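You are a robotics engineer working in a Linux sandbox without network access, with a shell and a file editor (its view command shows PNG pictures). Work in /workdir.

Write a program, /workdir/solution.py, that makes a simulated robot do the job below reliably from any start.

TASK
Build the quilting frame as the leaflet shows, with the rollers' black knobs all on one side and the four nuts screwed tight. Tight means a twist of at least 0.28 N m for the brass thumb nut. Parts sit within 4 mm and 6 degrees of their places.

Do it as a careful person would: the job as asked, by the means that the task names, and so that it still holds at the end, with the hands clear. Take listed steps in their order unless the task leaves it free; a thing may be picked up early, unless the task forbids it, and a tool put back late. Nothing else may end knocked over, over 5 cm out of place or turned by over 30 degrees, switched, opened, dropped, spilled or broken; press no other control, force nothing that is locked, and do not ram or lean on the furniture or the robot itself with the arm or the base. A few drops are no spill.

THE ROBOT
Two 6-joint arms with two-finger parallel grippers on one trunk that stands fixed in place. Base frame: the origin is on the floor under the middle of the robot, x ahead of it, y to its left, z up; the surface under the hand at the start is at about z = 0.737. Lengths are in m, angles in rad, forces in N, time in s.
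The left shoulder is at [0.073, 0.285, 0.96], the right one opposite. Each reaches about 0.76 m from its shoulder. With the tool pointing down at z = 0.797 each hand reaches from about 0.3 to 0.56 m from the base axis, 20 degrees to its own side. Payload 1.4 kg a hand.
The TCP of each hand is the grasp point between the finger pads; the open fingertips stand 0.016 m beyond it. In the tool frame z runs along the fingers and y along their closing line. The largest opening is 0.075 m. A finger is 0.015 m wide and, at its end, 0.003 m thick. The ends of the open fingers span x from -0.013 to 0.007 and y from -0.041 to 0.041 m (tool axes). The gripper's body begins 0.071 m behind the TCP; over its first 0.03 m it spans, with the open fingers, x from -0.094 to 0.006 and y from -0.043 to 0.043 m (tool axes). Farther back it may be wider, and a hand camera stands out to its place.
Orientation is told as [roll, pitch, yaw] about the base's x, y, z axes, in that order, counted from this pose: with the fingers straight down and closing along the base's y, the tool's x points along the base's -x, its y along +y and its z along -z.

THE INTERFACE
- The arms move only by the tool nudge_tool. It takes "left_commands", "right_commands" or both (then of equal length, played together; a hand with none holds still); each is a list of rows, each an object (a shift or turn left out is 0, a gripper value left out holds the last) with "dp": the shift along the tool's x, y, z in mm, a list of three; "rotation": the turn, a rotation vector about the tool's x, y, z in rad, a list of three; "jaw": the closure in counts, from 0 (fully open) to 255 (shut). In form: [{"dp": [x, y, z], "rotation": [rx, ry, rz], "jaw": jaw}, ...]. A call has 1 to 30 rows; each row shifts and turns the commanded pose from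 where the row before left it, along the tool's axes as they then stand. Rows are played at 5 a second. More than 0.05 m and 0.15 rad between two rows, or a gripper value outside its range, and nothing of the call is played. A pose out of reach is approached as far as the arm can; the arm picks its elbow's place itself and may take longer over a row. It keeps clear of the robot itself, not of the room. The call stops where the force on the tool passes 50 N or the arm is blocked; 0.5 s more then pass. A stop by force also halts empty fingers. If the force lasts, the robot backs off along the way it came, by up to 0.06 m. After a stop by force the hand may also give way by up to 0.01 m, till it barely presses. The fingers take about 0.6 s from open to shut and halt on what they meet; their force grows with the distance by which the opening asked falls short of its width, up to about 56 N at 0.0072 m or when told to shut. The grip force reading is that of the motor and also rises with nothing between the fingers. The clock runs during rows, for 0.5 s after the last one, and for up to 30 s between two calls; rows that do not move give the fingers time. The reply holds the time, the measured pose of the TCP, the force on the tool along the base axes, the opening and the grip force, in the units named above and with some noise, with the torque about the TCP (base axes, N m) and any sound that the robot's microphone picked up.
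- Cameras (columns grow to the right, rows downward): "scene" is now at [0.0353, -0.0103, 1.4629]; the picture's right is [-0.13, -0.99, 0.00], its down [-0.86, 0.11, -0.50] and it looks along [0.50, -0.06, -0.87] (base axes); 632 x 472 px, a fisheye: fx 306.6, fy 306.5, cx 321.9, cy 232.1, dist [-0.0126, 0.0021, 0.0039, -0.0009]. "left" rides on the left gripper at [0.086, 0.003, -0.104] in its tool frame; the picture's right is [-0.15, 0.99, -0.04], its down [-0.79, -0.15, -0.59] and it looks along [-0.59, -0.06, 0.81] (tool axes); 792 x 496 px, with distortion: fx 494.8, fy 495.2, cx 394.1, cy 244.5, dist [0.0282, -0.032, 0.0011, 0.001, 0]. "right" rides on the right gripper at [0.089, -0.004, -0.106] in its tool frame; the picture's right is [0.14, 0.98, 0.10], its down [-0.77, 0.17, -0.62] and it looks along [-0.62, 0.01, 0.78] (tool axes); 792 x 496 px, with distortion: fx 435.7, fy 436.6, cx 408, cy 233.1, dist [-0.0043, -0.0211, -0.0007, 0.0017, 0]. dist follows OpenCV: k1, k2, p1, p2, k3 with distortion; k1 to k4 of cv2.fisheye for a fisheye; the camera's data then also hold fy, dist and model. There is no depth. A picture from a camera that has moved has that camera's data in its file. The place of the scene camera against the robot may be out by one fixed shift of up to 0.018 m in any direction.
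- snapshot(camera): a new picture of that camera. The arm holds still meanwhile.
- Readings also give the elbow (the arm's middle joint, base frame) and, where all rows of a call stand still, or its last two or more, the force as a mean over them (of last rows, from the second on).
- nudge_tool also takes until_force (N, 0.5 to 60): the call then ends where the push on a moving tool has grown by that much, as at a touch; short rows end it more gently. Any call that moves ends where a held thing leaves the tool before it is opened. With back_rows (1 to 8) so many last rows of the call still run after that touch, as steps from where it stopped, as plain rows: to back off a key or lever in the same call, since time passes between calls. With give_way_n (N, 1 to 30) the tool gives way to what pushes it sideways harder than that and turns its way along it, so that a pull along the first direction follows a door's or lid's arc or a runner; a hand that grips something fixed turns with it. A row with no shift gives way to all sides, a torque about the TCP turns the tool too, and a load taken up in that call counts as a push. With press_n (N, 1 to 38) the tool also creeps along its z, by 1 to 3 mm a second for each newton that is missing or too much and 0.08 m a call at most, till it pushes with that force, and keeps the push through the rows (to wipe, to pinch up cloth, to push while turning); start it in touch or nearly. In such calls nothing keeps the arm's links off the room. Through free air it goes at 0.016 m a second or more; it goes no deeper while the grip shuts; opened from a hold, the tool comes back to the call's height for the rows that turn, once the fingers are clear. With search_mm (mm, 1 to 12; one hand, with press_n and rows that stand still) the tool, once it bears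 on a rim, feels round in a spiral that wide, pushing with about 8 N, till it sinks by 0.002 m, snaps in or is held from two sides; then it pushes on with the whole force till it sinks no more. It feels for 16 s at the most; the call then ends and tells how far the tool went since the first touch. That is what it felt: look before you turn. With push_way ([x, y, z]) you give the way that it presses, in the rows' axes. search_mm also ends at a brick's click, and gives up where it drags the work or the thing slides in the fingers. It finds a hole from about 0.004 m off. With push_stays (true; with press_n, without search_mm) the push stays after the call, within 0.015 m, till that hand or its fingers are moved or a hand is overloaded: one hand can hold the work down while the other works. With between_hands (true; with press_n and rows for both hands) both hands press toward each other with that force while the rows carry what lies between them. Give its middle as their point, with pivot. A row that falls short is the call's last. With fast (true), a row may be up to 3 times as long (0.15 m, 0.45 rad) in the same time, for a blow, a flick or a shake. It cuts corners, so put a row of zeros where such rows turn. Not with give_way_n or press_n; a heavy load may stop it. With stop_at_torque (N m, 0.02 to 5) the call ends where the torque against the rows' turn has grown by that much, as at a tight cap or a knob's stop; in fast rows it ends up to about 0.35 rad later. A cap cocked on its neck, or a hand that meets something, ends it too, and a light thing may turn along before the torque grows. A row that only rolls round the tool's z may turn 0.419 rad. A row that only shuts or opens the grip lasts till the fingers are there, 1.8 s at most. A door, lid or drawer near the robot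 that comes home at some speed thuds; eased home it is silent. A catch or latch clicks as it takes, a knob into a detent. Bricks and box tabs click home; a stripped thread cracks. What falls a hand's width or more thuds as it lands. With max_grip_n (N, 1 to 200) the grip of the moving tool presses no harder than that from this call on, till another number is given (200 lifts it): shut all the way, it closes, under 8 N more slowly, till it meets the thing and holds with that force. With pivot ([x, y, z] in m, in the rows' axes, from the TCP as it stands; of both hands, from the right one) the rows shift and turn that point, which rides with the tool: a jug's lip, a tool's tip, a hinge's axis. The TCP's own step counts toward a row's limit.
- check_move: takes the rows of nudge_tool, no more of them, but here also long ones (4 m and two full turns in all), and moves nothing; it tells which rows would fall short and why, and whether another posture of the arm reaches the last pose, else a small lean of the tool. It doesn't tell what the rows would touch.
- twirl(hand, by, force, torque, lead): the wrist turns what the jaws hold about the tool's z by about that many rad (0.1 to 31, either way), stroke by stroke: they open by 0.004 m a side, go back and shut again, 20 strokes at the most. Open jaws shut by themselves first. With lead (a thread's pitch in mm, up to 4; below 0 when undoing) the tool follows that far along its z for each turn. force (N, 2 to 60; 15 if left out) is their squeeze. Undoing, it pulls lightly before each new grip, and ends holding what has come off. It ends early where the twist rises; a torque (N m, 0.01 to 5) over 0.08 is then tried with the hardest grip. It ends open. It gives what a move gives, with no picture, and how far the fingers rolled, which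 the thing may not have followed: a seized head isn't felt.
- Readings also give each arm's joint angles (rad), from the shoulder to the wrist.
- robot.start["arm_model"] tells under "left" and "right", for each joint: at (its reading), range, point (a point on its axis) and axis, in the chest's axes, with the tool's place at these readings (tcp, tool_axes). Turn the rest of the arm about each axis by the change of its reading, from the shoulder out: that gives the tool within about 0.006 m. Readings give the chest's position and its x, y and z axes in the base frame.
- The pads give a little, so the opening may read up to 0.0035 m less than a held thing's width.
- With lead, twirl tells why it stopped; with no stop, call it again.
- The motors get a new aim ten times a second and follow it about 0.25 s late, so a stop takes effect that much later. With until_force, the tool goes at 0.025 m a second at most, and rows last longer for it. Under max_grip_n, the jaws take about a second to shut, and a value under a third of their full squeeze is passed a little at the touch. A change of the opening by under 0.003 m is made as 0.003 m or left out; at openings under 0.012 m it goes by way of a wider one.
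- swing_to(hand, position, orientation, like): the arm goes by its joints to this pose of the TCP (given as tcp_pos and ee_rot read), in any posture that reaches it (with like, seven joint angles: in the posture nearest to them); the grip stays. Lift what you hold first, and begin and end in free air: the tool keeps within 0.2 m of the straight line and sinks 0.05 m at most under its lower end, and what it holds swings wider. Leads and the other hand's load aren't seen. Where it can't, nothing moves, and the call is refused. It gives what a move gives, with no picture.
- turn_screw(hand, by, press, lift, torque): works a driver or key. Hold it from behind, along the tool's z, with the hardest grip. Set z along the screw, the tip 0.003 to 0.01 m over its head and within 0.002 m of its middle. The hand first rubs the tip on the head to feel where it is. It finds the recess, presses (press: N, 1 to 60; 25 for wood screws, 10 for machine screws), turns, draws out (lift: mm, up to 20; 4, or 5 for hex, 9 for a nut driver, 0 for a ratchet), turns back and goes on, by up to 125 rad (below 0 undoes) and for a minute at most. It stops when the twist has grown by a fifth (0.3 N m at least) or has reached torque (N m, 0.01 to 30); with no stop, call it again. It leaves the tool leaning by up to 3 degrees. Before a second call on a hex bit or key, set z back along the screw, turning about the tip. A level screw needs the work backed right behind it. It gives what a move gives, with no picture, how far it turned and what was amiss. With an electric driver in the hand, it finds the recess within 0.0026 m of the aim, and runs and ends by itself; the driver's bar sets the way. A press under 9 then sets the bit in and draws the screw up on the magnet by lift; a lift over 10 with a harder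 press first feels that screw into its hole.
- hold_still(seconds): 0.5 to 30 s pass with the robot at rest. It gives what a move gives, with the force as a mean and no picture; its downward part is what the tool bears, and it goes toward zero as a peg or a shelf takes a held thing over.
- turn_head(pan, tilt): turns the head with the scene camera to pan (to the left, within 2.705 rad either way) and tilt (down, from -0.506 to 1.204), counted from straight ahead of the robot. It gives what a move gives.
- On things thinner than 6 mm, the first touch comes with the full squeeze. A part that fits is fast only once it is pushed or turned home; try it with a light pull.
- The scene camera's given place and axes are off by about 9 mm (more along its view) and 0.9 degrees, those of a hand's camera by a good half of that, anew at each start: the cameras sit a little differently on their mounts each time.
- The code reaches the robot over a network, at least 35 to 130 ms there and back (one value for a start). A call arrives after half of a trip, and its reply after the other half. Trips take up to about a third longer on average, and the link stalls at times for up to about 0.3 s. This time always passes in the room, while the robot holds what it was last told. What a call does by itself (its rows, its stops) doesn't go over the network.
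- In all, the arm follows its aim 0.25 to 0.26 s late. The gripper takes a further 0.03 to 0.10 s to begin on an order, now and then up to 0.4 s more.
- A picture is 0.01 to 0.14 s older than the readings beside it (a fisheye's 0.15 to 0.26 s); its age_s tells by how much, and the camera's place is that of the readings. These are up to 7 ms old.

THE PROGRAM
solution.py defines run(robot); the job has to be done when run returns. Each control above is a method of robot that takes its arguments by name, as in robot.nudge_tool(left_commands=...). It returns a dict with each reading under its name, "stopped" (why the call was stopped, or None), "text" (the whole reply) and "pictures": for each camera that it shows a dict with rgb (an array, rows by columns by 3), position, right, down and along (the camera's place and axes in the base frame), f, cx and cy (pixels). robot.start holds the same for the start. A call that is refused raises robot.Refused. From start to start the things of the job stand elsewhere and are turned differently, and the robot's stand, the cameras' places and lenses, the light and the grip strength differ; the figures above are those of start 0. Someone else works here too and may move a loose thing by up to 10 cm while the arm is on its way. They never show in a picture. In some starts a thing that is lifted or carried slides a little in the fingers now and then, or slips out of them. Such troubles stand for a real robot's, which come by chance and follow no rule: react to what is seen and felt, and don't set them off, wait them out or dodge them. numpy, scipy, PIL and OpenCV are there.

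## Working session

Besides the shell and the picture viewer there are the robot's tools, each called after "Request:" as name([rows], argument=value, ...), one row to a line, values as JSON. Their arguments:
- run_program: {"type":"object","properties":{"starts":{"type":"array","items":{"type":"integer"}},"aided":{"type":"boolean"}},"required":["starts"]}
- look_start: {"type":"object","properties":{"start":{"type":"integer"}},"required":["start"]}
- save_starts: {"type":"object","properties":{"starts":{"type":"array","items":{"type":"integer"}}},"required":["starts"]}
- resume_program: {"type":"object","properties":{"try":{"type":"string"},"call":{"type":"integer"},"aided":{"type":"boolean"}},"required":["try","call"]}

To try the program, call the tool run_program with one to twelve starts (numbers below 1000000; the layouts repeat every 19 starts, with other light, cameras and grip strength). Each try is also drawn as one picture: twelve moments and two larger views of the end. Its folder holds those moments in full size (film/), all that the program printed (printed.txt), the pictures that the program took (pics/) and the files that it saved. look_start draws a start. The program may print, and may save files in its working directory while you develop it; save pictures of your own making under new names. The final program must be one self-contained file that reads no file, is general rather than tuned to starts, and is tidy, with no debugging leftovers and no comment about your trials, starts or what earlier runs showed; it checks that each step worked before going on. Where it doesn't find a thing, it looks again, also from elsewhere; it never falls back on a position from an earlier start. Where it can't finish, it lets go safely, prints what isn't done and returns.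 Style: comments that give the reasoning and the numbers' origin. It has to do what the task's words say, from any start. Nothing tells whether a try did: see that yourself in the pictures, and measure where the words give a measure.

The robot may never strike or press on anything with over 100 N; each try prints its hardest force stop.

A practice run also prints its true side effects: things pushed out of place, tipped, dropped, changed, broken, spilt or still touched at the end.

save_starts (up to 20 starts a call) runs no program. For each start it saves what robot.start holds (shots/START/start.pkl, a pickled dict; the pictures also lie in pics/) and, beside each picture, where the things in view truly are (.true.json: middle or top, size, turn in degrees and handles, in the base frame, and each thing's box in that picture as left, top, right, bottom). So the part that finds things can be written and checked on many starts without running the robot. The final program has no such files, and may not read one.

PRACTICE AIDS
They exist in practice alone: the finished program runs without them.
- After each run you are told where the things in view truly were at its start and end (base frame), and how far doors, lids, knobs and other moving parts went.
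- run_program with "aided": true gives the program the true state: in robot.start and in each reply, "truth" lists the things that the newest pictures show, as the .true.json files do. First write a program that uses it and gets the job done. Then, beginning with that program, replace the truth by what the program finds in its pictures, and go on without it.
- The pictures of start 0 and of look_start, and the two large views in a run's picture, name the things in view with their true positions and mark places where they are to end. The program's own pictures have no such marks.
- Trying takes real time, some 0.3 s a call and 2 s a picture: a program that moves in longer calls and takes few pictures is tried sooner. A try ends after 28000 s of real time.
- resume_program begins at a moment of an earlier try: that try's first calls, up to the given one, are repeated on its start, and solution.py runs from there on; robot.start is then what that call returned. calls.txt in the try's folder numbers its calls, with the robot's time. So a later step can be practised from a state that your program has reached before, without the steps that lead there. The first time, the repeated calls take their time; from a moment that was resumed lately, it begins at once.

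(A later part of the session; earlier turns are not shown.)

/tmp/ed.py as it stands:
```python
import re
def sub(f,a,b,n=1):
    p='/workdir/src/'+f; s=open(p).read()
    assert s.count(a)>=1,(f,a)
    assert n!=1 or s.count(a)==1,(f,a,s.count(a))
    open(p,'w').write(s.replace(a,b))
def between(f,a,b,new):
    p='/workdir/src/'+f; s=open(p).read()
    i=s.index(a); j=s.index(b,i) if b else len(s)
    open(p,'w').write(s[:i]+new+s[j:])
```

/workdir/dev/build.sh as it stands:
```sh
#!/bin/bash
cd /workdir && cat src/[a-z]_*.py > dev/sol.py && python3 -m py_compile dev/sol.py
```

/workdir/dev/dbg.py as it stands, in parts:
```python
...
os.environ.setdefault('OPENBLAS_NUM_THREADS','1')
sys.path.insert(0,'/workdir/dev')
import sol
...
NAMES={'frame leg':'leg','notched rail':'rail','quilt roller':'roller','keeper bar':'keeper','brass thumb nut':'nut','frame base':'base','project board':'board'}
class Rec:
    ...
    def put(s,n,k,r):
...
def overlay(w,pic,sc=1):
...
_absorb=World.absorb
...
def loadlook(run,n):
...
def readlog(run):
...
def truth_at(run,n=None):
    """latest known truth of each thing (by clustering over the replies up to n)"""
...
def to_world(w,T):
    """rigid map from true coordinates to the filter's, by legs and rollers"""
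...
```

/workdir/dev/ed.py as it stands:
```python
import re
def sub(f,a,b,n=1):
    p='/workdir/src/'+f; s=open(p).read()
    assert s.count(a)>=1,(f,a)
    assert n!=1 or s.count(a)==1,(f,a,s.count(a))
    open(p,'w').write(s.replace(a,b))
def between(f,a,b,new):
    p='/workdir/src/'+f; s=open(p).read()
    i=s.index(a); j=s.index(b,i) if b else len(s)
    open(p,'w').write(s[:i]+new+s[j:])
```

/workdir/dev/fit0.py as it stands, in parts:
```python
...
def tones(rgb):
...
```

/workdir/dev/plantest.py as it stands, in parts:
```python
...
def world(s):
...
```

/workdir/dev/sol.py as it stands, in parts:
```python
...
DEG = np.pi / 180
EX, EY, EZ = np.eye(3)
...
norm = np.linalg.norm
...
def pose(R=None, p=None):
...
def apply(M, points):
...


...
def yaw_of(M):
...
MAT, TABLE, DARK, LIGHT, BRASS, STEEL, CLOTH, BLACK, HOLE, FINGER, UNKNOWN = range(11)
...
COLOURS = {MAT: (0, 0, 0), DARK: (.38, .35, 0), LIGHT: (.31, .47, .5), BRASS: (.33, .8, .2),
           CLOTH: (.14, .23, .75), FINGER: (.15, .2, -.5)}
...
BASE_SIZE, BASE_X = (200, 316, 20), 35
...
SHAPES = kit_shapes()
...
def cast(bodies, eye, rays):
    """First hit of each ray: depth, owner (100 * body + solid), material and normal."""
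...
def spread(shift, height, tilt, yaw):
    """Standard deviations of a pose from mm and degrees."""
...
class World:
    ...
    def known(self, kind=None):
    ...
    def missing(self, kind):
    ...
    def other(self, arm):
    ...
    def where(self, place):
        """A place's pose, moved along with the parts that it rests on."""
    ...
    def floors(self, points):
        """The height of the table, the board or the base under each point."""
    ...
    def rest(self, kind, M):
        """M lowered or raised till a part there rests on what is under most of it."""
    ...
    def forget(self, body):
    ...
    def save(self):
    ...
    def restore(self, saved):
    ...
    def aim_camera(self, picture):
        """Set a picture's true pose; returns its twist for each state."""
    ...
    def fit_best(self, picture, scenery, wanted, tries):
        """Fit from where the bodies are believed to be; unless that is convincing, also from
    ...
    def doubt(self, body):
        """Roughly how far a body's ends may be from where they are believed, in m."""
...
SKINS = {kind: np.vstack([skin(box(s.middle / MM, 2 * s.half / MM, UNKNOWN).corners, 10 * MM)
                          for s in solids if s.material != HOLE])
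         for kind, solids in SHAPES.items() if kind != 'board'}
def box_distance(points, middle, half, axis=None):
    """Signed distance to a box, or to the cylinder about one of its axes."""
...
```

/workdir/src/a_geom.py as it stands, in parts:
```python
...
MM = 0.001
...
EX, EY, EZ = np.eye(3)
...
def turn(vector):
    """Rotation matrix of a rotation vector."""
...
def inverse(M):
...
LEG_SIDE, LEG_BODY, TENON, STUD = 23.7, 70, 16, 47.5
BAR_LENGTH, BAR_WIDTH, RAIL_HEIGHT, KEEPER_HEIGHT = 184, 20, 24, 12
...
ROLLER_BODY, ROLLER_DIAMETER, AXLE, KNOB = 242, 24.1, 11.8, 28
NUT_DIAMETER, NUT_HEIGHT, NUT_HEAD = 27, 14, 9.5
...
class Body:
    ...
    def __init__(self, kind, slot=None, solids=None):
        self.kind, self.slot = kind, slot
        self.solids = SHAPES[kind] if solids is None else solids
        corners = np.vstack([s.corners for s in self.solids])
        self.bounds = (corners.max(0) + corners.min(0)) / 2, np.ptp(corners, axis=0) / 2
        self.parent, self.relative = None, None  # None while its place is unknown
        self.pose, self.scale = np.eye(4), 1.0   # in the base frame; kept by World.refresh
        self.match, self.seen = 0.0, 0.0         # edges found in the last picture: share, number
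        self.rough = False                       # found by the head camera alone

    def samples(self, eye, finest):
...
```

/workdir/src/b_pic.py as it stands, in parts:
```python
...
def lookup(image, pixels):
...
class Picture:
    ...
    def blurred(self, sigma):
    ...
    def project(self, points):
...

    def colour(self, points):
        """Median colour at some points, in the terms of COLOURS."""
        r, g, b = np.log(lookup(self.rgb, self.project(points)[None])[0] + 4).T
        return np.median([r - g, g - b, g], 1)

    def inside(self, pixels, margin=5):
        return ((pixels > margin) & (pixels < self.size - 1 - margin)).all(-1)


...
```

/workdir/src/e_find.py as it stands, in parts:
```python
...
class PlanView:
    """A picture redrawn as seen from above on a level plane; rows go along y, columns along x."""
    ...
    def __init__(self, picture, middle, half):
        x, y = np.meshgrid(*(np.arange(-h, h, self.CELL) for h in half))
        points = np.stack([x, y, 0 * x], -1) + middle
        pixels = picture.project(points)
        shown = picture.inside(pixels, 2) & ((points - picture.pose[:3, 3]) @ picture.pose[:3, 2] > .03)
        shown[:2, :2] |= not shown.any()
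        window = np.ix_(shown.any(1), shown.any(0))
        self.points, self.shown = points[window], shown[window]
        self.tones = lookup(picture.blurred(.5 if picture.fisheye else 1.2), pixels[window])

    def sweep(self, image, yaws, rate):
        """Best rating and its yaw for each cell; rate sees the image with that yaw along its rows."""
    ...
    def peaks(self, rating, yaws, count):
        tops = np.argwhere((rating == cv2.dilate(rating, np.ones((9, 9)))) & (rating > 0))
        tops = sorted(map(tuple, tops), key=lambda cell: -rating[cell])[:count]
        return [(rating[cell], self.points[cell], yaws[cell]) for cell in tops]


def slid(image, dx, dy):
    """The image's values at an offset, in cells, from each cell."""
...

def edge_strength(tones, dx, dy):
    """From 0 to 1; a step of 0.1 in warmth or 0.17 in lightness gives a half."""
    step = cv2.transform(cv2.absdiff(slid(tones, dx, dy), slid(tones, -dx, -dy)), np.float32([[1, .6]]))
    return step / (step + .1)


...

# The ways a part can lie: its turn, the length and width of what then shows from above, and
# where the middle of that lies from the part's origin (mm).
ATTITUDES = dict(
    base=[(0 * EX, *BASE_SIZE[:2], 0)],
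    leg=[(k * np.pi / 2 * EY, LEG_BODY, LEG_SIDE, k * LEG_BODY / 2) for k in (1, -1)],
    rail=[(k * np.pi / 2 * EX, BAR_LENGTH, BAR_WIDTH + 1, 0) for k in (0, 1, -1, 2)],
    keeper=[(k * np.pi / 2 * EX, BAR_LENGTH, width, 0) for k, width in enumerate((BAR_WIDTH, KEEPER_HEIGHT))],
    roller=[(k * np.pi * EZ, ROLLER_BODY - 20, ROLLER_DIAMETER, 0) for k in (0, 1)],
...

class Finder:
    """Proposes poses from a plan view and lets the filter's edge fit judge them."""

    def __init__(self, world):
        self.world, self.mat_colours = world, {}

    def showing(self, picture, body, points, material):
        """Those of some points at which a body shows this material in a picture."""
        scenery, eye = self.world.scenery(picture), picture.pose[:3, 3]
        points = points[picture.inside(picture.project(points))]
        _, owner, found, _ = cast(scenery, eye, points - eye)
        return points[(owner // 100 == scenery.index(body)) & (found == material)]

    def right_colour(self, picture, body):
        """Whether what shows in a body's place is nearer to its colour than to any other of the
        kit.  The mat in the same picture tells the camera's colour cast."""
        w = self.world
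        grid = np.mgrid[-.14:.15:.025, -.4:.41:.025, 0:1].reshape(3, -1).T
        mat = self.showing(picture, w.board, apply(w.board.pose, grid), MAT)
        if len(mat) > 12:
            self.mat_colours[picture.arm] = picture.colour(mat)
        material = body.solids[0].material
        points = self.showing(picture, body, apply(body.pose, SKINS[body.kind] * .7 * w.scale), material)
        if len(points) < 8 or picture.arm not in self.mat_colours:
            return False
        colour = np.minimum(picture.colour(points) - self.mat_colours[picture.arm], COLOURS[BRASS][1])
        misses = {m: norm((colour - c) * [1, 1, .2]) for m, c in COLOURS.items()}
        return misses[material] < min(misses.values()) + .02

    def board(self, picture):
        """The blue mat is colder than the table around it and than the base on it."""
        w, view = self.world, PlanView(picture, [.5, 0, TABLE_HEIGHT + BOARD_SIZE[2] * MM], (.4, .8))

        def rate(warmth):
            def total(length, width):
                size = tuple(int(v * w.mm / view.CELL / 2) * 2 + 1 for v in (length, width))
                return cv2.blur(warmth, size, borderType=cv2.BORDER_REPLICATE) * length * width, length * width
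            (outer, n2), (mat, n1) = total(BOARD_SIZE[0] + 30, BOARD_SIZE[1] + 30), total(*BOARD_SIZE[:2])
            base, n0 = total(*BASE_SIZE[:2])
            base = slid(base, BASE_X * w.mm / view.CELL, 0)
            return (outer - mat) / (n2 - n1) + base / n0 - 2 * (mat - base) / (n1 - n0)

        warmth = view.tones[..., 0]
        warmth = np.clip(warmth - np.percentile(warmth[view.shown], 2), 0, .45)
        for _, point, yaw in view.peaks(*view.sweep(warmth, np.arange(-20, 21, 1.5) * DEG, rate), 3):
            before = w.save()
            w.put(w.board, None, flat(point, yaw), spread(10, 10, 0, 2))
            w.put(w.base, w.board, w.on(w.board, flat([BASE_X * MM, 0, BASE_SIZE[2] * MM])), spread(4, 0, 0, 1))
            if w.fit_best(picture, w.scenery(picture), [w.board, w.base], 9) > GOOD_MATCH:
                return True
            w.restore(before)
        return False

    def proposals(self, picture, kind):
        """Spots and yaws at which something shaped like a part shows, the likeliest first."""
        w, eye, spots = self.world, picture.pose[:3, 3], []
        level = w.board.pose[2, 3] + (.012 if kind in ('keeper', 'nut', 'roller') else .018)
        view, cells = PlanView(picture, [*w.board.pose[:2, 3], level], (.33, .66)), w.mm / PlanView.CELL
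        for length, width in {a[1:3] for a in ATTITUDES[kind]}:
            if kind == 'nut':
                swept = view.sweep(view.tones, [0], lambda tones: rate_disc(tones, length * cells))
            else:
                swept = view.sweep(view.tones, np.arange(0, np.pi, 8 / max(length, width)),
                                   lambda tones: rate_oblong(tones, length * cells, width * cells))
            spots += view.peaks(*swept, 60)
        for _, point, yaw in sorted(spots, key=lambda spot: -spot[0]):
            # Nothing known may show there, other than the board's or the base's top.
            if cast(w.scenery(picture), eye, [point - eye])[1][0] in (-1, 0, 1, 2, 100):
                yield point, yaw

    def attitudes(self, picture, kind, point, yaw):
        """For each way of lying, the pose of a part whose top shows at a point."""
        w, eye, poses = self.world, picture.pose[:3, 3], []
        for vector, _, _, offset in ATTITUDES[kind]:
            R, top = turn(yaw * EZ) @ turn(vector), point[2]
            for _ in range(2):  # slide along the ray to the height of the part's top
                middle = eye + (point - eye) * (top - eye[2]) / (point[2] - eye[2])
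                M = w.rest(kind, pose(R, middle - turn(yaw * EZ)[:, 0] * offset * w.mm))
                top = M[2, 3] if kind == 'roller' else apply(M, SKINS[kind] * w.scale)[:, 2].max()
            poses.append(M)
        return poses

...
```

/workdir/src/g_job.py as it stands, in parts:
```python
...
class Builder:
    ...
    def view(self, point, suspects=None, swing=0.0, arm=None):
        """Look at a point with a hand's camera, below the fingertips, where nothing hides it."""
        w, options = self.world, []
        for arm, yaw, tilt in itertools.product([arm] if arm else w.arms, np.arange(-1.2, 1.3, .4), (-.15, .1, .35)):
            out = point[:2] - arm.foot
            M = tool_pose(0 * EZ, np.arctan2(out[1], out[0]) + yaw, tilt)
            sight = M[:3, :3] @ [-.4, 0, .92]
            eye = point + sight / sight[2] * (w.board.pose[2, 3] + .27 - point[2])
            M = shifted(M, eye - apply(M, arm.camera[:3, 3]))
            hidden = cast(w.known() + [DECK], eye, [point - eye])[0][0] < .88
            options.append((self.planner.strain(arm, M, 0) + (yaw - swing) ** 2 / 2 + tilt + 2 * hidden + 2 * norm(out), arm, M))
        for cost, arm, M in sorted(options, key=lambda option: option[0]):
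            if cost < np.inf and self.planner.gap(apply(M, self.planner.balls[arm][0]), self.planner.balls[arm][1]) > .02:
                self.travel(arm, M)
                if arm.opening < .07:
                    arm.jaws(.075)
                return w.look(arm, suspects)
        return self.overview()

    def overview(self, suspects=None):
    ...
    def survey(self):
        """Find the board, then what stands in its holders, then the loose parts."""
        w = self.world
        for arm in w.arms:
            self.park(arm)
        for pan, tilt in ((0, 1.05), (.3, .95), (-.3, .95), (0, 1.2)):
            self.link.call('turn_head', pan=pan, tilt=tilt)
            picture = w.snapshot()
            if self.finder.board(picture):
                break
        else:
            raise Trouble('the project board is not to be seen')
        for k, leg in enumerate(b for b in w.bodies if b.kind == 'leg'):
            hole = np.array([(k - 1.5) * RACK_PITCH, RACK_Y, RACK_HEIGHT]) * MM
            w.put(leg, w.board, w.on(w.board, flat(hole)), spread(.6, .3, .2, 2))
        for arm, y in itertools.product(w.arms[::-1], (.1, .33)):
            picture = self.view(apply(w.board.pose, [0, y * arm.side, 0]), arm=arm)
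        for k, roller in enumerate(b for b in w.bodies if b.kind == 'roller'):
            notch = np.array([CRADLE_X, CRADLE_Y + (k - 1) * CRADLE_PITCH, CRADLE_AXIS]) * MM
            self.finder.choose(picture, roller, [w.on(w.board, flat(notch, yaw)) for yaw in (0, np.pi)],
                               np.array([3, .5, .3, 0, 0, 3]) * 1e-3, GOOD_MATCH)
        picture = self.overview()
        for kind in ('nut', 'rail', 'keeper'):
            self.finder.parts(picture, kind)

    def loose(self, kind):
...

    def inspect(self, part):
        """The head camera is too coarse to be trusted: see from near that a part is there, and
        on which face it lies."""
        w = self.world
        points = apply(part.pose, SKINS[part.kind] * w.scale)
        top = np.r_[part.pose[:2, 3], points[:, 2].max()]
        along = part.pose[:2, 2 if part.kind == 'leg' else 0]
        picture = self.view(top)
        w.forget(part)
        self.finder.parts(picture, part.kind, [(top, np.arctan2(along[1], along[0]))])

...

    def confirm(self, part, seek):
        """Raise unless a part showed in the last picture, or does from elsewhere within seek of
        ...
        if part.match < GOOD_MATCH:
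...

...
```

View /workdir/pics/a.png

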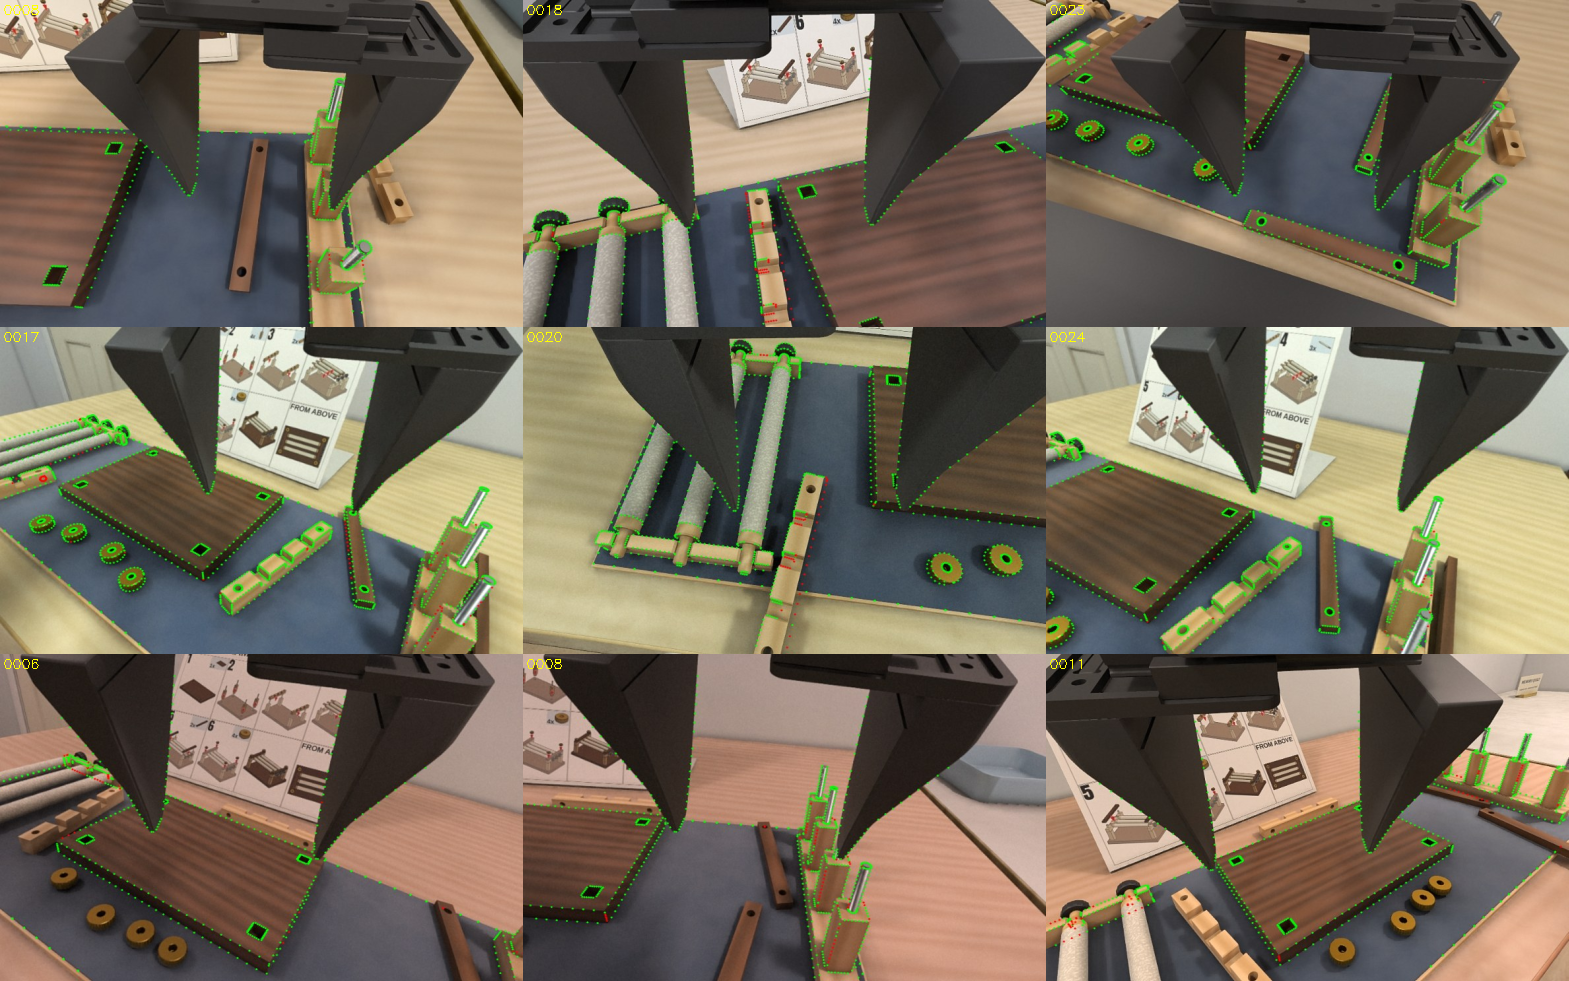

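```bash
cd /workdir; cp -r src /tmp/src_bak1; cat > /tmp/e4.py <<'E'
import sys; sys.path.insert(0,'/workdir/dev')
from ed import *
between('b_pic.py','    def colour(self','    def inside','''    def colours(self, pixels):
        """In the terms of COLOURS."""
        r, g, b = np.moveaxis(np.log(lookup(cv2.blur(self.rgb, (1, 1) if self.fisheye else (3, 3)), pixels) + 4), -1, 0)
        return np.stack([r - g, g - b, g], -1)

''')
sub('e_find.py',"        self.tones = lookup(picture.blurred(.5 if picture.fisheye else 1.2), pixels[window])\n","        self.colours = cv2.blur(picture.colours(pixels[window]), (3, 3))\n")
sub('e_find.py',"warmth = view.tones[..., 0]","warmth = view.colours[..., :2].sum(2)")
between('e_find.py','def edge_strength','# The ways a part can lie','''def strangeness(colours, ground):
    """From 0 to 1, how unlike the ground about it each cell of a ground is, by the measure of
    that ground's own grain."""
    residual = colours - np.median(colours[ground], 0)
    odd = ((residual / [.08, .08, .4]) ** 2).sum(2)
    for _ in range(3):
        weight = (ground / (1 + (odd / 8) ** 2))[..., None]
        residual = colours - cv2.blur(weight * colours, (45, 45)) / (cv2.blur(weight, (45, 45))[..., None] + 1e-9)
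        grain = np.cov(residual[ground].T, aweights=weight[ground][:, 0]) + np.diag([.006, .006, .03]) ** 2
        odd = (residual @ np.linalg.inv(grain) * residual).sum(2)
    return odd / (odd + 16)


def kin(colours, material, slack):
    """Whether colours, counted from the mat's, are about as near to a material's as to any other."""
    colours = np.minimum(colours, COLOURS[BRASS][1])
    misses = {m: norm((colours - c) * [1, 1, .2], axis=-1) for m, c in COLOURS.items()}
    return misses[material] < np.min(list(misses.values()), 0) + slack


def rate_oblong(image, length, width):
    """How much more an image holds in a rectangle of this size (cells) than beside it and than
    beyond its ends; the grain, a rim or a shadow's edge goes on there."""
    along, across = int(length * .48) * 2 + 1, int(width * .45) * 2 + 1
    strips, caps = cv2.blur(image, (along, 3)), cv2.blur(image, (7, across))
    sides = sum(slid(strips, 0, k * (width / 2 + 6)) for k in (-1, 1))
    ends = sum(slid(caps, k * (length / 2 + 7), 0) for k in (-1, 1))
    return cv2.blur(image, (along, across)) - .3 * np.maximum(sides, ends) - .1 * (sides + ends)


''')
sub('e_find.py',"    base=[(0 * EX, *BASE_SIZE[:2], 0)],\n","")
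between('e_find.py','    def showing','    def board','''    def right_colour(self, picture, body):
        """Whether what shows in a body's place has its colour."""
        scenery, eye = self.world.scenery(picture), picture.pose[:3, 3]
        points = apply(body.pose, SKINS[body.kind] * .7 * self.world.scale)
        _, owner, material, _ = cast(scenery, eye, points - eye)
        pixels = picture.project(points[(owner // 100 == scenery.index(body)) & (material == body.solids[0].material)])
        pixels = pixels[picture.inside(pixels)]
        return len(pixels) > 8 and kin(np.median(picture.colours(pixels[None])[0], 0) - self.mat_colours[picture.arm],
                                       body.solids[0].material, .02)

    def unexplained(self, picture):
        """A plan view at half a lying part's height, how strange each of its cells looks, and
        where a ground should show.  Also notes the mat's colour, which tells the camera's cast."""
        w, eye = self.world, picture.pose[:3, 3]
        view = PlanView(picture, w.board.pose[:3, 3] + .006 * EZ, (.33, .66))
        _, owner, _, normal = cast(w.scenery(picture), eye, view.points.reshape(-1, 3) - eye)
        owner = np.where(view.shown.ravel() & (normal[:, 2] > .9), owner, 0).reshape(view.shown.shape)
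        strange, bare = np.zeros(owner.shape), np.zeros(owner.shape, bool)
        for which in (-1, 1, 100):  # the table, the mat, the base
            ground = cv2.erode(np.uint8(owner == which), np.ones((3, 3))) > 0
            if ground.sum() > 500:
                strange, bare = strange + ground * strangeness(view.colours, ground), bare | ground
                if which == 1:
                    self.mat_colours[picture.arm] = np.median(view.colours[ground], 0)
        return view, strange, bare

''')
between('e_find.py','    def proposals','    def attitudes','''    def proposals(self, picture, kind):
        """Ratings, spots and yaws of what looks like a part, the likeliest first."""
        if self.newest[0] is not picture:
            self.newest = picture, self.unexplained(picture)
        (view, strange, bare), spots = self.newest[1], []
        coloured = kin(view.colours - self.mat_colours[picture.arm], SHAPES[kind][0].material, .06)
        image, cells = np.float32(np.where(bare, strange * coloured, .25)), self.world.mm / view.CELL
        for length, width in {a[1:3] for a in ATTITUDES[kind]}:
            spots += view.peaks(*view.sweep(image, np.arange(0, np.pi, 9 / length),
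                                            lambda turned_image: rate_oblong(turned_image, length * cells, width * cells)), 20)
        return sorted(spots, key=lambda spot: -spot[0])

''')
sub('e_find.py',"self.world, self.mat_colours = world, {}","self.world, self.mat_colours, self.newest = world, {}, (None, None)")
sub('e_find.py',"np.ones((9, 9))","np.ones((13, 13))")
E
python3 /tmp/e4.py; bash dev/build.sh
cat > dev/find2.py <<'E'
import sys; sys.path.insert(0,'/workdir/dev')
from dbg import *
ims=[]
for s in sys.argv[1:]:
    run='021_start'+s; T=truth_at(run)
    n=[i for i,(n,k,r) in enumerate(readlog(run)) if k.get('camera')=='scene'][1]
    w,pic,a,k=loadlook(run,n); _absorb=sys.modules['dbg']._absorb; _absorb(w,pic,*a,**k); F=Finder(w); G=to_world(w,T); t0=time.time(); o=s
    for kind in ('rail','keeper','nut'):
        props=F.proposals(pic,kind); o+='\n   '+kind
        ts=[t for t in T if NAMES[t['name']]==kind]
        for r,p,y in props[:7]:
            t=min(ts,key=lambda t:norm((p-apply(G,t['centre']))[:2])); d=norm((p-apply(G,t['centre']))[:2])
            o+=' %.2f'%r+('[%.0f,%.0f]'%(d*1000,((y-yaw_of(G))/DEG-t['yaw']+90)%180-90 if kind!='nut' else 0) if d<.04 else '')
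    print(o,'%.1fs'%(time.time()-t0)); v,st,bare=F.newest[1]; ims.append(cv2.resize(np.where(bare,st,.25).T[::-1,::-1]*255,(520,260)))
cv2.imwrite('pics/a.png',np.vstack([np.hstack(ims[k:k+3]) for k in range(0,len(ims),3)]))
E
python3 dev/find2.py 76 77 80 81 84 85 86 87 88 89 91 92
```

```text
76
   rail 0.95[3,-1] 0.49 0.47 0.47 0.45 0.42 0.41[5,3]
   keeper 0.92[4,1] 0.91[4,1] 0.87[4,-2] 0.78[3,-2] 0.58 0.58 0.54
   nut 0.80[2,0] 0.80[3,0] 0.80[3,0] 0.78[1,0] 0.78[3,0] 0.75[1,0] 0.75[3,0] 1.9s
77
   rail 0.91[9,-2] 0.51[28,3] 0.47 0.45 0.45 0.44 0.43
   keeper 0.91[4,-2] 0.89[4,-2] 0.88[3,-0] 0.87[2,-0] 0.64[38,-0] 0.62[38,-0] 0.61
   nut 0.87 0.87[3,0] 0.86[3,0] 0.81[2,0] 0.81[1,0] 0.77 0.74 2.0s
80
   rail 0.91[9,2] 0.62 0.58 0.56 0.53 0.51 0.47
   keeper 0.88[3,3] 0.87[5,0] 0.74[1,-3] 0.71[3,-0] 0.61 0.60 0.57
   nut 0.73[2,0] 0.71[2,0] 0.67[1,0] 0.67[3,0] 0.67 0.66[1,0] 0.61 1.7s
81
   rail 0.81[4,0] 0.58 0.57 0.50 0.46[3,2] 0.46 0.46
   keeper 0.93[2,-1] 0.93[2,-1] 0.87[3,0] 0.87[1,0] 0.75 0.74 0.66
   nut 0.80 0.80[2,0] 0.79[3,0] 0.78[1,0] 0.78[3,0] 0.72 0.71 1.8s
84
   rail 0.94[7,-1] 0.57 0.52 0.50 0.50[11,-3] 0.46 0.43
   keeper 0.93[1,-0] 0.91[5,-2] 0.91[1,-0] 0.89[5,-2] 0.59 0.55 0.55
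   nut 0.79[4,0] 0.77[3,0] 0.77[3,0] 0.76[3,0] 0.64 0.61 0.61 1.7s
85
   rail 0.93[11,0] 0.67[3,-2] 0.59 0.58 0.56[35,10] 0.49 0.49
   keeper 0.89[2,2] 0.89[2,2] 0.62 0.61 0.59 0.58 0.57
   nut 0.75[3,0] 0.73[2,0] 0.73[3,0] 0.71 0.71 0.70[3,0] 0.67 1.6s
86
   rail 0.94[8,1] 0.63 0.57[25,-1] 0.51 0.49 0.49 0.47
   keeper 0.91[1,-1] 0.90[1,1] 0.82[3,-1] 0.82[1,-2] 0.63 0.62 0.57
   nut 0.77[2,0] 0.76[1,0] 0.69 0.68 0.68 0.68 0.67[4,0] 1.6s
87
   rail 0.93[8,-0] 0.91[8,1] 0.50 0.47 0.46 0.44 0.44
   keeper 0.88[5,-2] 0.87[5,-4] 0.87[4,1] 0.87[3,1] 0.57[39,-8] 0.54 0.53
   nut 0.82[4,0] 0.80[3,0] 0.79[3,0] 0.74[4,0] 0.68 0.67 0.62 1.7s
88
   rail 0.90[6,-1] 0.72[9,3] 0.53 0.52 0.50 0.50 0.50
   keeper 0.88[2,1] 0.85[2,-2] 0.83[4,-1] 0.81[1,-1] 0.71 0.70 0.68
   nut 0.82 0.75[4,0] 0.75[3,0] 0.73[2,0] 0.73[4,0] 0.70[5,0] 0.69 1.7s
89
   rail 0.88[5,-3] 0.59[8,-3] 0.58 0.52 0.51 0.47 0.45
   keeper 0.90[3,-0] 0.90[3,1] 0.87[3,-0] 0.86[4,-2] 0.66 0.65 0.58
   nut 0.88[3,0] 0.87[3,0] 0.82[4,0] 0.81[3,0] 0.63 0.60 0.51 1.6s
91
   rail 0.87[3,1] 0.83[8,3] 0.52 0.52 0.50 0.49 0.45
   keeper 0.89[5,-1] 0.89[2,0] 0.83[1,0] 0.82[7,-1] 0.61 0.57 0.54
   nut 0.78[1,0] 0.74[3,0] 0.74[5,0] 0.74[4,0] 0.74 0.74 0.73[2,0] 1.7s
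92
   rail 0.93[4,0] 0.70[5,-1] 0.54 0.44 0.43 0.42 0.42
   keeper 0.90[6,-3] 0.90[7,2] 0.89[6,-1] 0.87[7,-1] 0.60 0.57 0.57
   nut 0.75[1,0] 0.75[3,0] 0.73[2,0] 0.72[1,0] 0.72[3,0] 0.72[5,0] 0.72[3,0] 1.7s[ WARN:0@29.217] global loadsave.cpp:1063 imwrite_ Unsupported depth image for selected encoder is fallbacked to CV_8U.
```

View /workdir/pics/a.png

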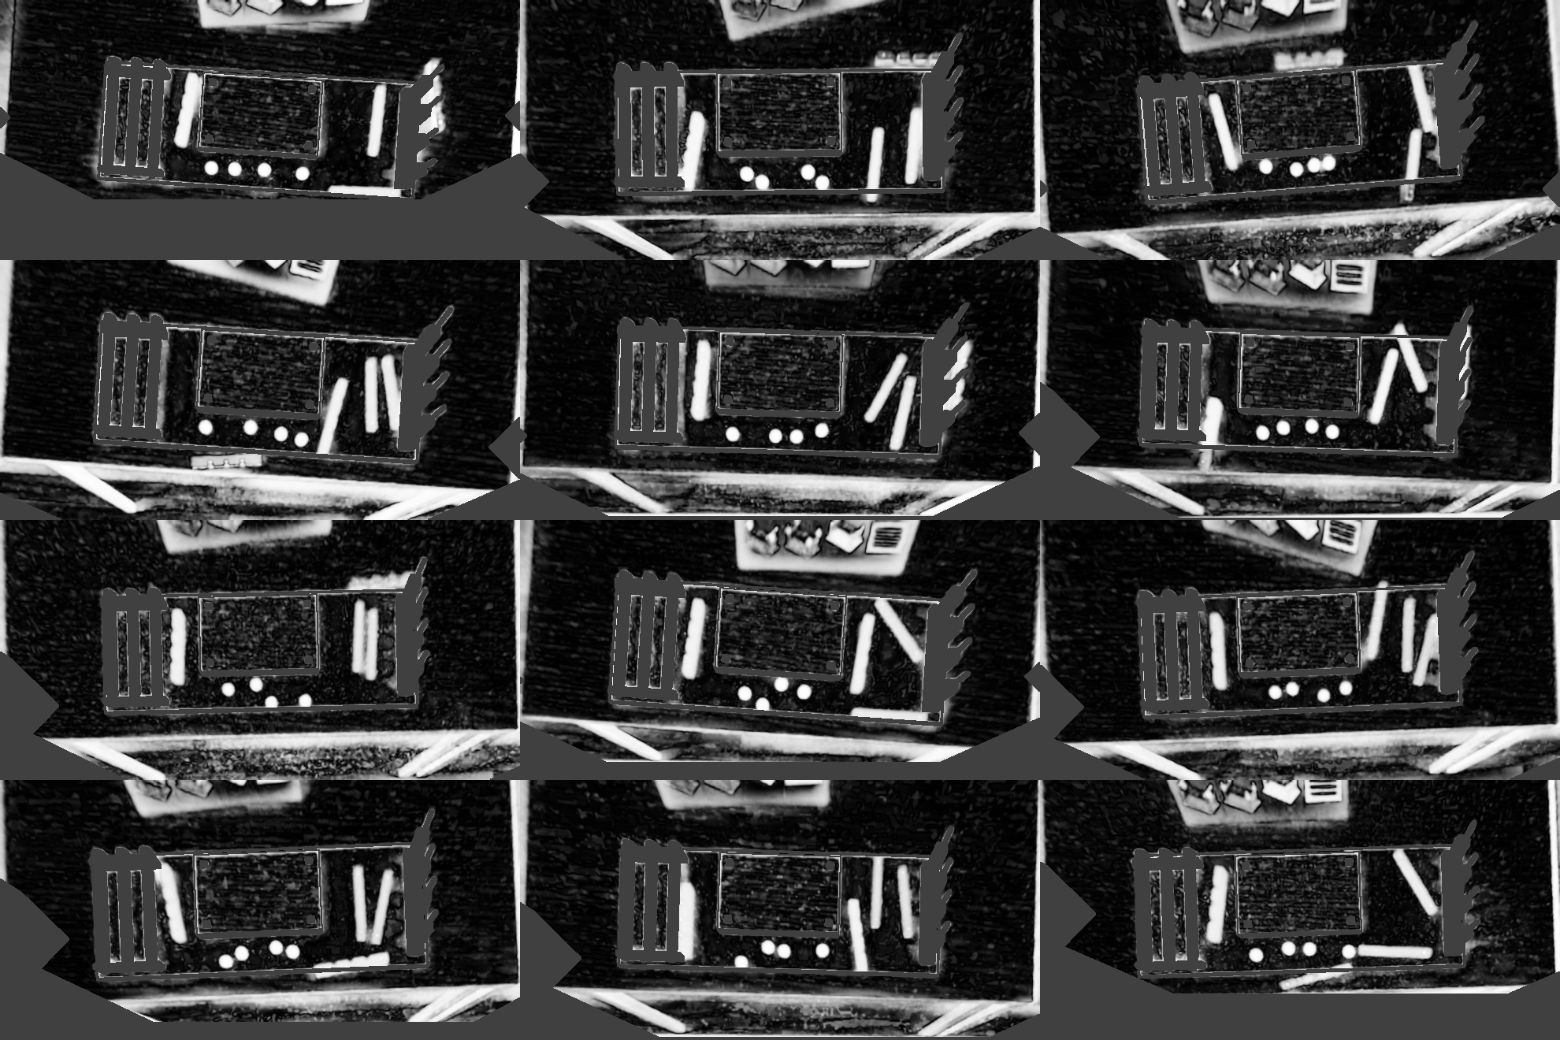

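```bash
cd /workdir; cat > /tmp/e5.py <<'E'
import sys; sys.path.insert(0,'/workdir/dev')
from ed import *
between('e_find.py','# The ways a part can lie','class Finder','''# Length and width (mm) of what stands out of each part as it lies.
FOOTPRINTS = dict(rail=(BAR_LENGTH, RAIL_HEIGHT), keeper=(BAR_LENGTH, BAR_WIDTH - 2), leg=(LEG_BODY + TENON, LEG_SIDE),
                  roller=(ROLLER_BODY - 20, ROLLER_DIAMETER), nut=(NUT_DIAMETER, NUT_DIAMETER))
# The ways it can lie: its turn, and how far its footprint's middle then is from its origin (mm).
ATTITUDES = dict(
    leg=[(k * np.pi / 2 * EY, k * (LEG_BODY - TENON / 2) / 2) for k in (1, -1)],
    rail=[(k * np.pi / 2 * EX, 0) for k in (0, 1, -1, 2)],
    keeper=[(k * np.pi / 2 * EX, 0) for k in (0, 1)],
    roller=[(k * np.pi * EZ, 0) for k in (0, 1)],
    nut=[(k * np.pi * EX, 0) for k in (0, 1)])


''')
between('e_find.py','    def proposals',None,'''    def proposals(self, picture, kind):
        """Spots and yaws at which something like a part shows, the likeliest first."""
        w = self.world
        if self.newest[0] is not picture:
            self.newest = picture, self.unexplained(picture)
        view, strange, bare = self.newest[1]
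        if picture.arm not in self.mat_colours:
            return []
        coloured = kin(view.colours - self.mat_colours[picture.arm], SHAPES[kind][0].material, .06)
        image = np.float32(np.where(bare, strange * (.5 + .5 * coloured), .25))
        length, width = np.array(FOOTPRINTS[kind]) * w.mm / view.CELL
        rating, yaws = view.sweep(image, np.arange(0, np.pi, 4.5 / length), lambda i: rate_oblong(i, length, width))
        # Far from the board it is more likely the leaflet or the floor that looks strange.
        away = box_distance(apply(inverse(w.board.pose), view.points.reshape(-1, 3)), *w.board.bounds)
        rating = rating - np.clip(4 * (away - .05), 0, .3).reshape(rating.shape)
        return [(point, yaw) for value, point, yaw in view.peaks(rating, yaws, 30) if value > .2]

    def explained(self, point):
        """Whether a part is known to lie at a point."""
        return any(box_distance(apply(inverse(b.pose), [point]) / b.scale, *b.bounds)[0] < .006
                   for b in self.world.known()[2:])

    def attitudes(self, picture, kind, point, yaw):
        """For each way of lying, the pose of a part whose middle shows at a point."""
        w, eye, poses = self.world, picture.pose[:3, 3], []
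        for vector, offset in ATTITUDES[kind]:
            M = pose(turn(yaw * EZ) @ turn(vector), point)
            for _ in range(2):  # slide along the ray to the height at which it rests
                middle = eye + (point - eye) * (M[2, 3] - eye[2]) / (point[2] - eye[2])
                M = w.rest(kind, pose(M[:3, :3], middle - turn(yaw * EZ)[:, 0] * offset * w.mm))
            poses.append(M)
        return poses

    def choose(self, picture, body, poses, deviations, needed, tries=2):
        """Put a body at the one of these poses that matches best, if well enough."""
        w = self.world
        before, best = w.save(), (0, w.save())
        for M in poses:
            w.restore(before)
            w.put(body, w.board, M, deviations)
            match = w.fit_best(picture, w.scenery(picture), [body], tries)
            score = (match - .5) * np.sqrt(body.seen)
            print('         try', body.kind, M[:2, 3].round(2).tolist(), round(match, 2), round(body.seen), self.right_colour(picture, body), round(w.doubt(body) * 1000, 1))
            if match > needed and body.seen > 12 and score > best[0] and self.right_colour(picture, body):
                best = score, w.save()
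        w.restore(best[1])
        w.aim_camera(picture)

    def parts(self, picture):
        """Seek all missing parts in a hand's picture."""
        w = self.world
        for kind in (kind for kind in FOOTPRINTS if w.missing(kind)):
            spots = (spot for spot in self.proposals(picture, kind) if not self.explained(spot[0]))
            for spot in itertools.islice(spots, len(w.missing(kind)) + 2):
                poses = self.attitudes(picture, kind, *spot)
                outline = apply(poses[0], SKINS[kind] * w.scale)
                if w.missing(kind) and picture.inside(picture.project(outline), 0).mean() > .97:
                    leans = np.ptp(w.floors(outline)) > MM  # it lies across the board's or the base's rim
                    deviations = spread(5, .5 + 3 * leans, 6 * leans, 0 if kind == 'nut' else 2.5)
                    self.choose(picture, w.missing(kind)[0], poses, deviations, .62, 3 + 3 * leans)

''')
sub('a_geom.py',"        self.rough = False                       # found by the head camera alone\n","")
sub('g_job.py',"sight = M[:3, :3] @ [-.4, 0, .92]","sight = M[:3, :3] @ [-.44, 0, .9]")
sub('g_job.py',"w.board.pose[2, 3] + .27 - point[2]","w.board.pose[2, 3] + .32 - point[2]")
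sub('g_job.py','''        picture = self.overview()
        for kind in ('nut', 'rail', 'keeper'):
            self.finder.parts(picture, kind)
''','''        self.seek(('keeper', 'rail', 'nut'), 1)
''')
between('g_job.py','    def inspect','    def confirm','''    def seek(self, kinds, spare, swing=0.0):
        """The head camera is too coarse to tell how a part lies: it only shows where to look
        with a hand.  spare: how many spots to try beyond the number of parts that are missing."""
        w, picture = self.world, self.overview()
        for kind, spots in [(kind, self.finder.proposals(picture, kind)) for kind in kinds]:
            tried, count = [], len(w.missing(kind)) + spare
            for point, _ in spots:
                fresh = all(norm(point - other) > .06 for other in tried) and not self.finder.explained(point)
                if fresh and w.missing(kind) and len(tried) < count:
                    self.finder.parts(self.view(point, swing=swing))
                    tried.append(point)

    def search(self, kind):
        """Look till a part of this kind is at hand: where the head camera suggests, then all
        over the work area, beginning where one was last seen or else behind the leg rack."""
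        w = self.world
        last = next((b.pose[:2, 3] for b in w.missing(kind) if b.pose[2, 3]), apply(w.board.pose, [0, -.48, 0])[:2])
        spots = apply(w.board.pose, [[x, y, 0] for x in (0, -.18, .16) for y in np.arange(-.48, .5, .16)])
        spots = sorted([np.r_[last, spots[0, 2]], *spots], key=lambda spot: norm(spot[:2] - last))
        if w.missing(kind):
            self.seek([kind], 1)
        for swing, count in ((0, 1), (.7, 1), (-.7, len(spots)), (.4, len(spots))):
            if not self.loose(kind):
                self.seek([kind], 3, swing)
            for spot in spots[:count]:
                if not self.loose(kind):
                    self.finder.parts(self.view(spot, swing=swing))

''')
E
python3 /tmp/e5.py; bash dev/build.sh
cat > dev/find3.py <<'E'
import sys,io,contextlib; sys.path.insert(0,'/workdir/dev')
from dbg import *
_absorb=sys.modules['dbg']._absorb
def test(run,n,verbose=False):
    T=truth_at(run,n+1)
    w,pic,a,k=loadlook(run,n); _absorb(w,pic,*a,**k); F=Finder(w); G=to_world(w,T); t0=time.time(); o='%s %d'%(run,n)
    for b in w.known():
        if b.kind in('rail','keeper','nut') and b.parent is w.board: w.forget(b)
    buf=io.StringIO()
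    with contextlib.redirect_stdout(buf): F.parts(pic)
    for kind in ('rail','keeper','nut'):
        ts=[t for t in T if NAMES[t['name']]==kind]; hit=[]
        for b in w.known(kind):
            t=min(ts,key=lambda t:norm(b.pose[:3,3]-apply(G,t['centre']))); d=norm(b.pose[:3,3]-apply(G,t['centre'])); hit.append(t)
            dt=np.arccos(np.clip(b.pose[2,2],-1,1))/DEG-t['tilt']
            o+=' %s'%kind[0]+('' if d<.004 and abs(dt)<4 else '!BAD(%.0f,%.0f)'%(d*1000,dt))
        for t in ts:
            e=[apply(G,t['centre']+turn(EZ*t['yaw']*DEG)[:,0]*s*t['size'][0]/2) for s in(-1,1)]
            if t not in hit and pic.inside(pic.project(np.array(e)),15).all(): o+=' miss-%s%s'%(kind[0],(pic.size-pic.project(np.mean(e,0))).astype(int))
    print(o,'%.0fs'%(time.time()-t0),flush=True)
    if verbose: print(buf.getvalue())
    cv2.imwrite('/tmp/f_%s_%d.png'%(run.split('start')[1],n),overlay(w,pic))
    return w,pic,F
if __name__=='__main__':
  for s in sys.argv[1:]:
    run='021_start'+s
    for n in [i for i,(n,k,r) in enumerate(readlog(run)) if k.get('camera') in('left','right')][4:9]: test(run,n)
E
(python3 dev/find3.py 76 77 80 81 84 85 > /tmp/o1 2>&1 &  python3 dev/find3.py 86 87 88 89 91 92 > /tmp/o2 2>&1; wait); cat /tmp/o1 /tmp/o2 | sed 's/021_start//'
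```

```text
76 18 2s
76 21 r k 2s
76 23 r k k n n n 5s
77 18 r r!BAD(25,6) n n n 4s
77 21 k k n n n n 6s
77 23 miss-r[494 117] k n 5s
80 18 r n n n n 5s
80 21 r k 5s
80 23 miss-r[185 124] k n 5s
81 18 n n n 3s
81 20 2s
81 22 2s
84 18 r n 2s
84 21 3s
84 23 miss-r[616 321] k 3s
85 17 r k n n n n 7s
85 20 n n 4s
85 24 r r!BAD(100,178) k!BAD(218,90) 5s
86 18 r 2s
86 21 miss-r[525 261] k 7s
86 23 miss-r[563 327] 5s
87 17 r miss-k[580 315] n n 3s
87 20 2s
87 24 r miss-k[589 102] n n 4s
87 26 r 3s
87 28 miss-r[526 113] 3s
88 16 1s
88 19 r 6s
88 21 r k n 7s
88 23 r k k 5s
89 17 r miss-r[275  85] k miss-k[620 292] n n miss-n[219 179] miss-n[258 188] 5s
89 20 2s
89 23 n n 3s
89 25 k n 4s
91 16 r miss-r[137  93] k k n n n n 6s
91 19 2s
91 22 k n n n 4s
91 24 k k n 5s
92 18 3s
92 21 1s
92 23 k k n n miss-n[247 255] 4s
```

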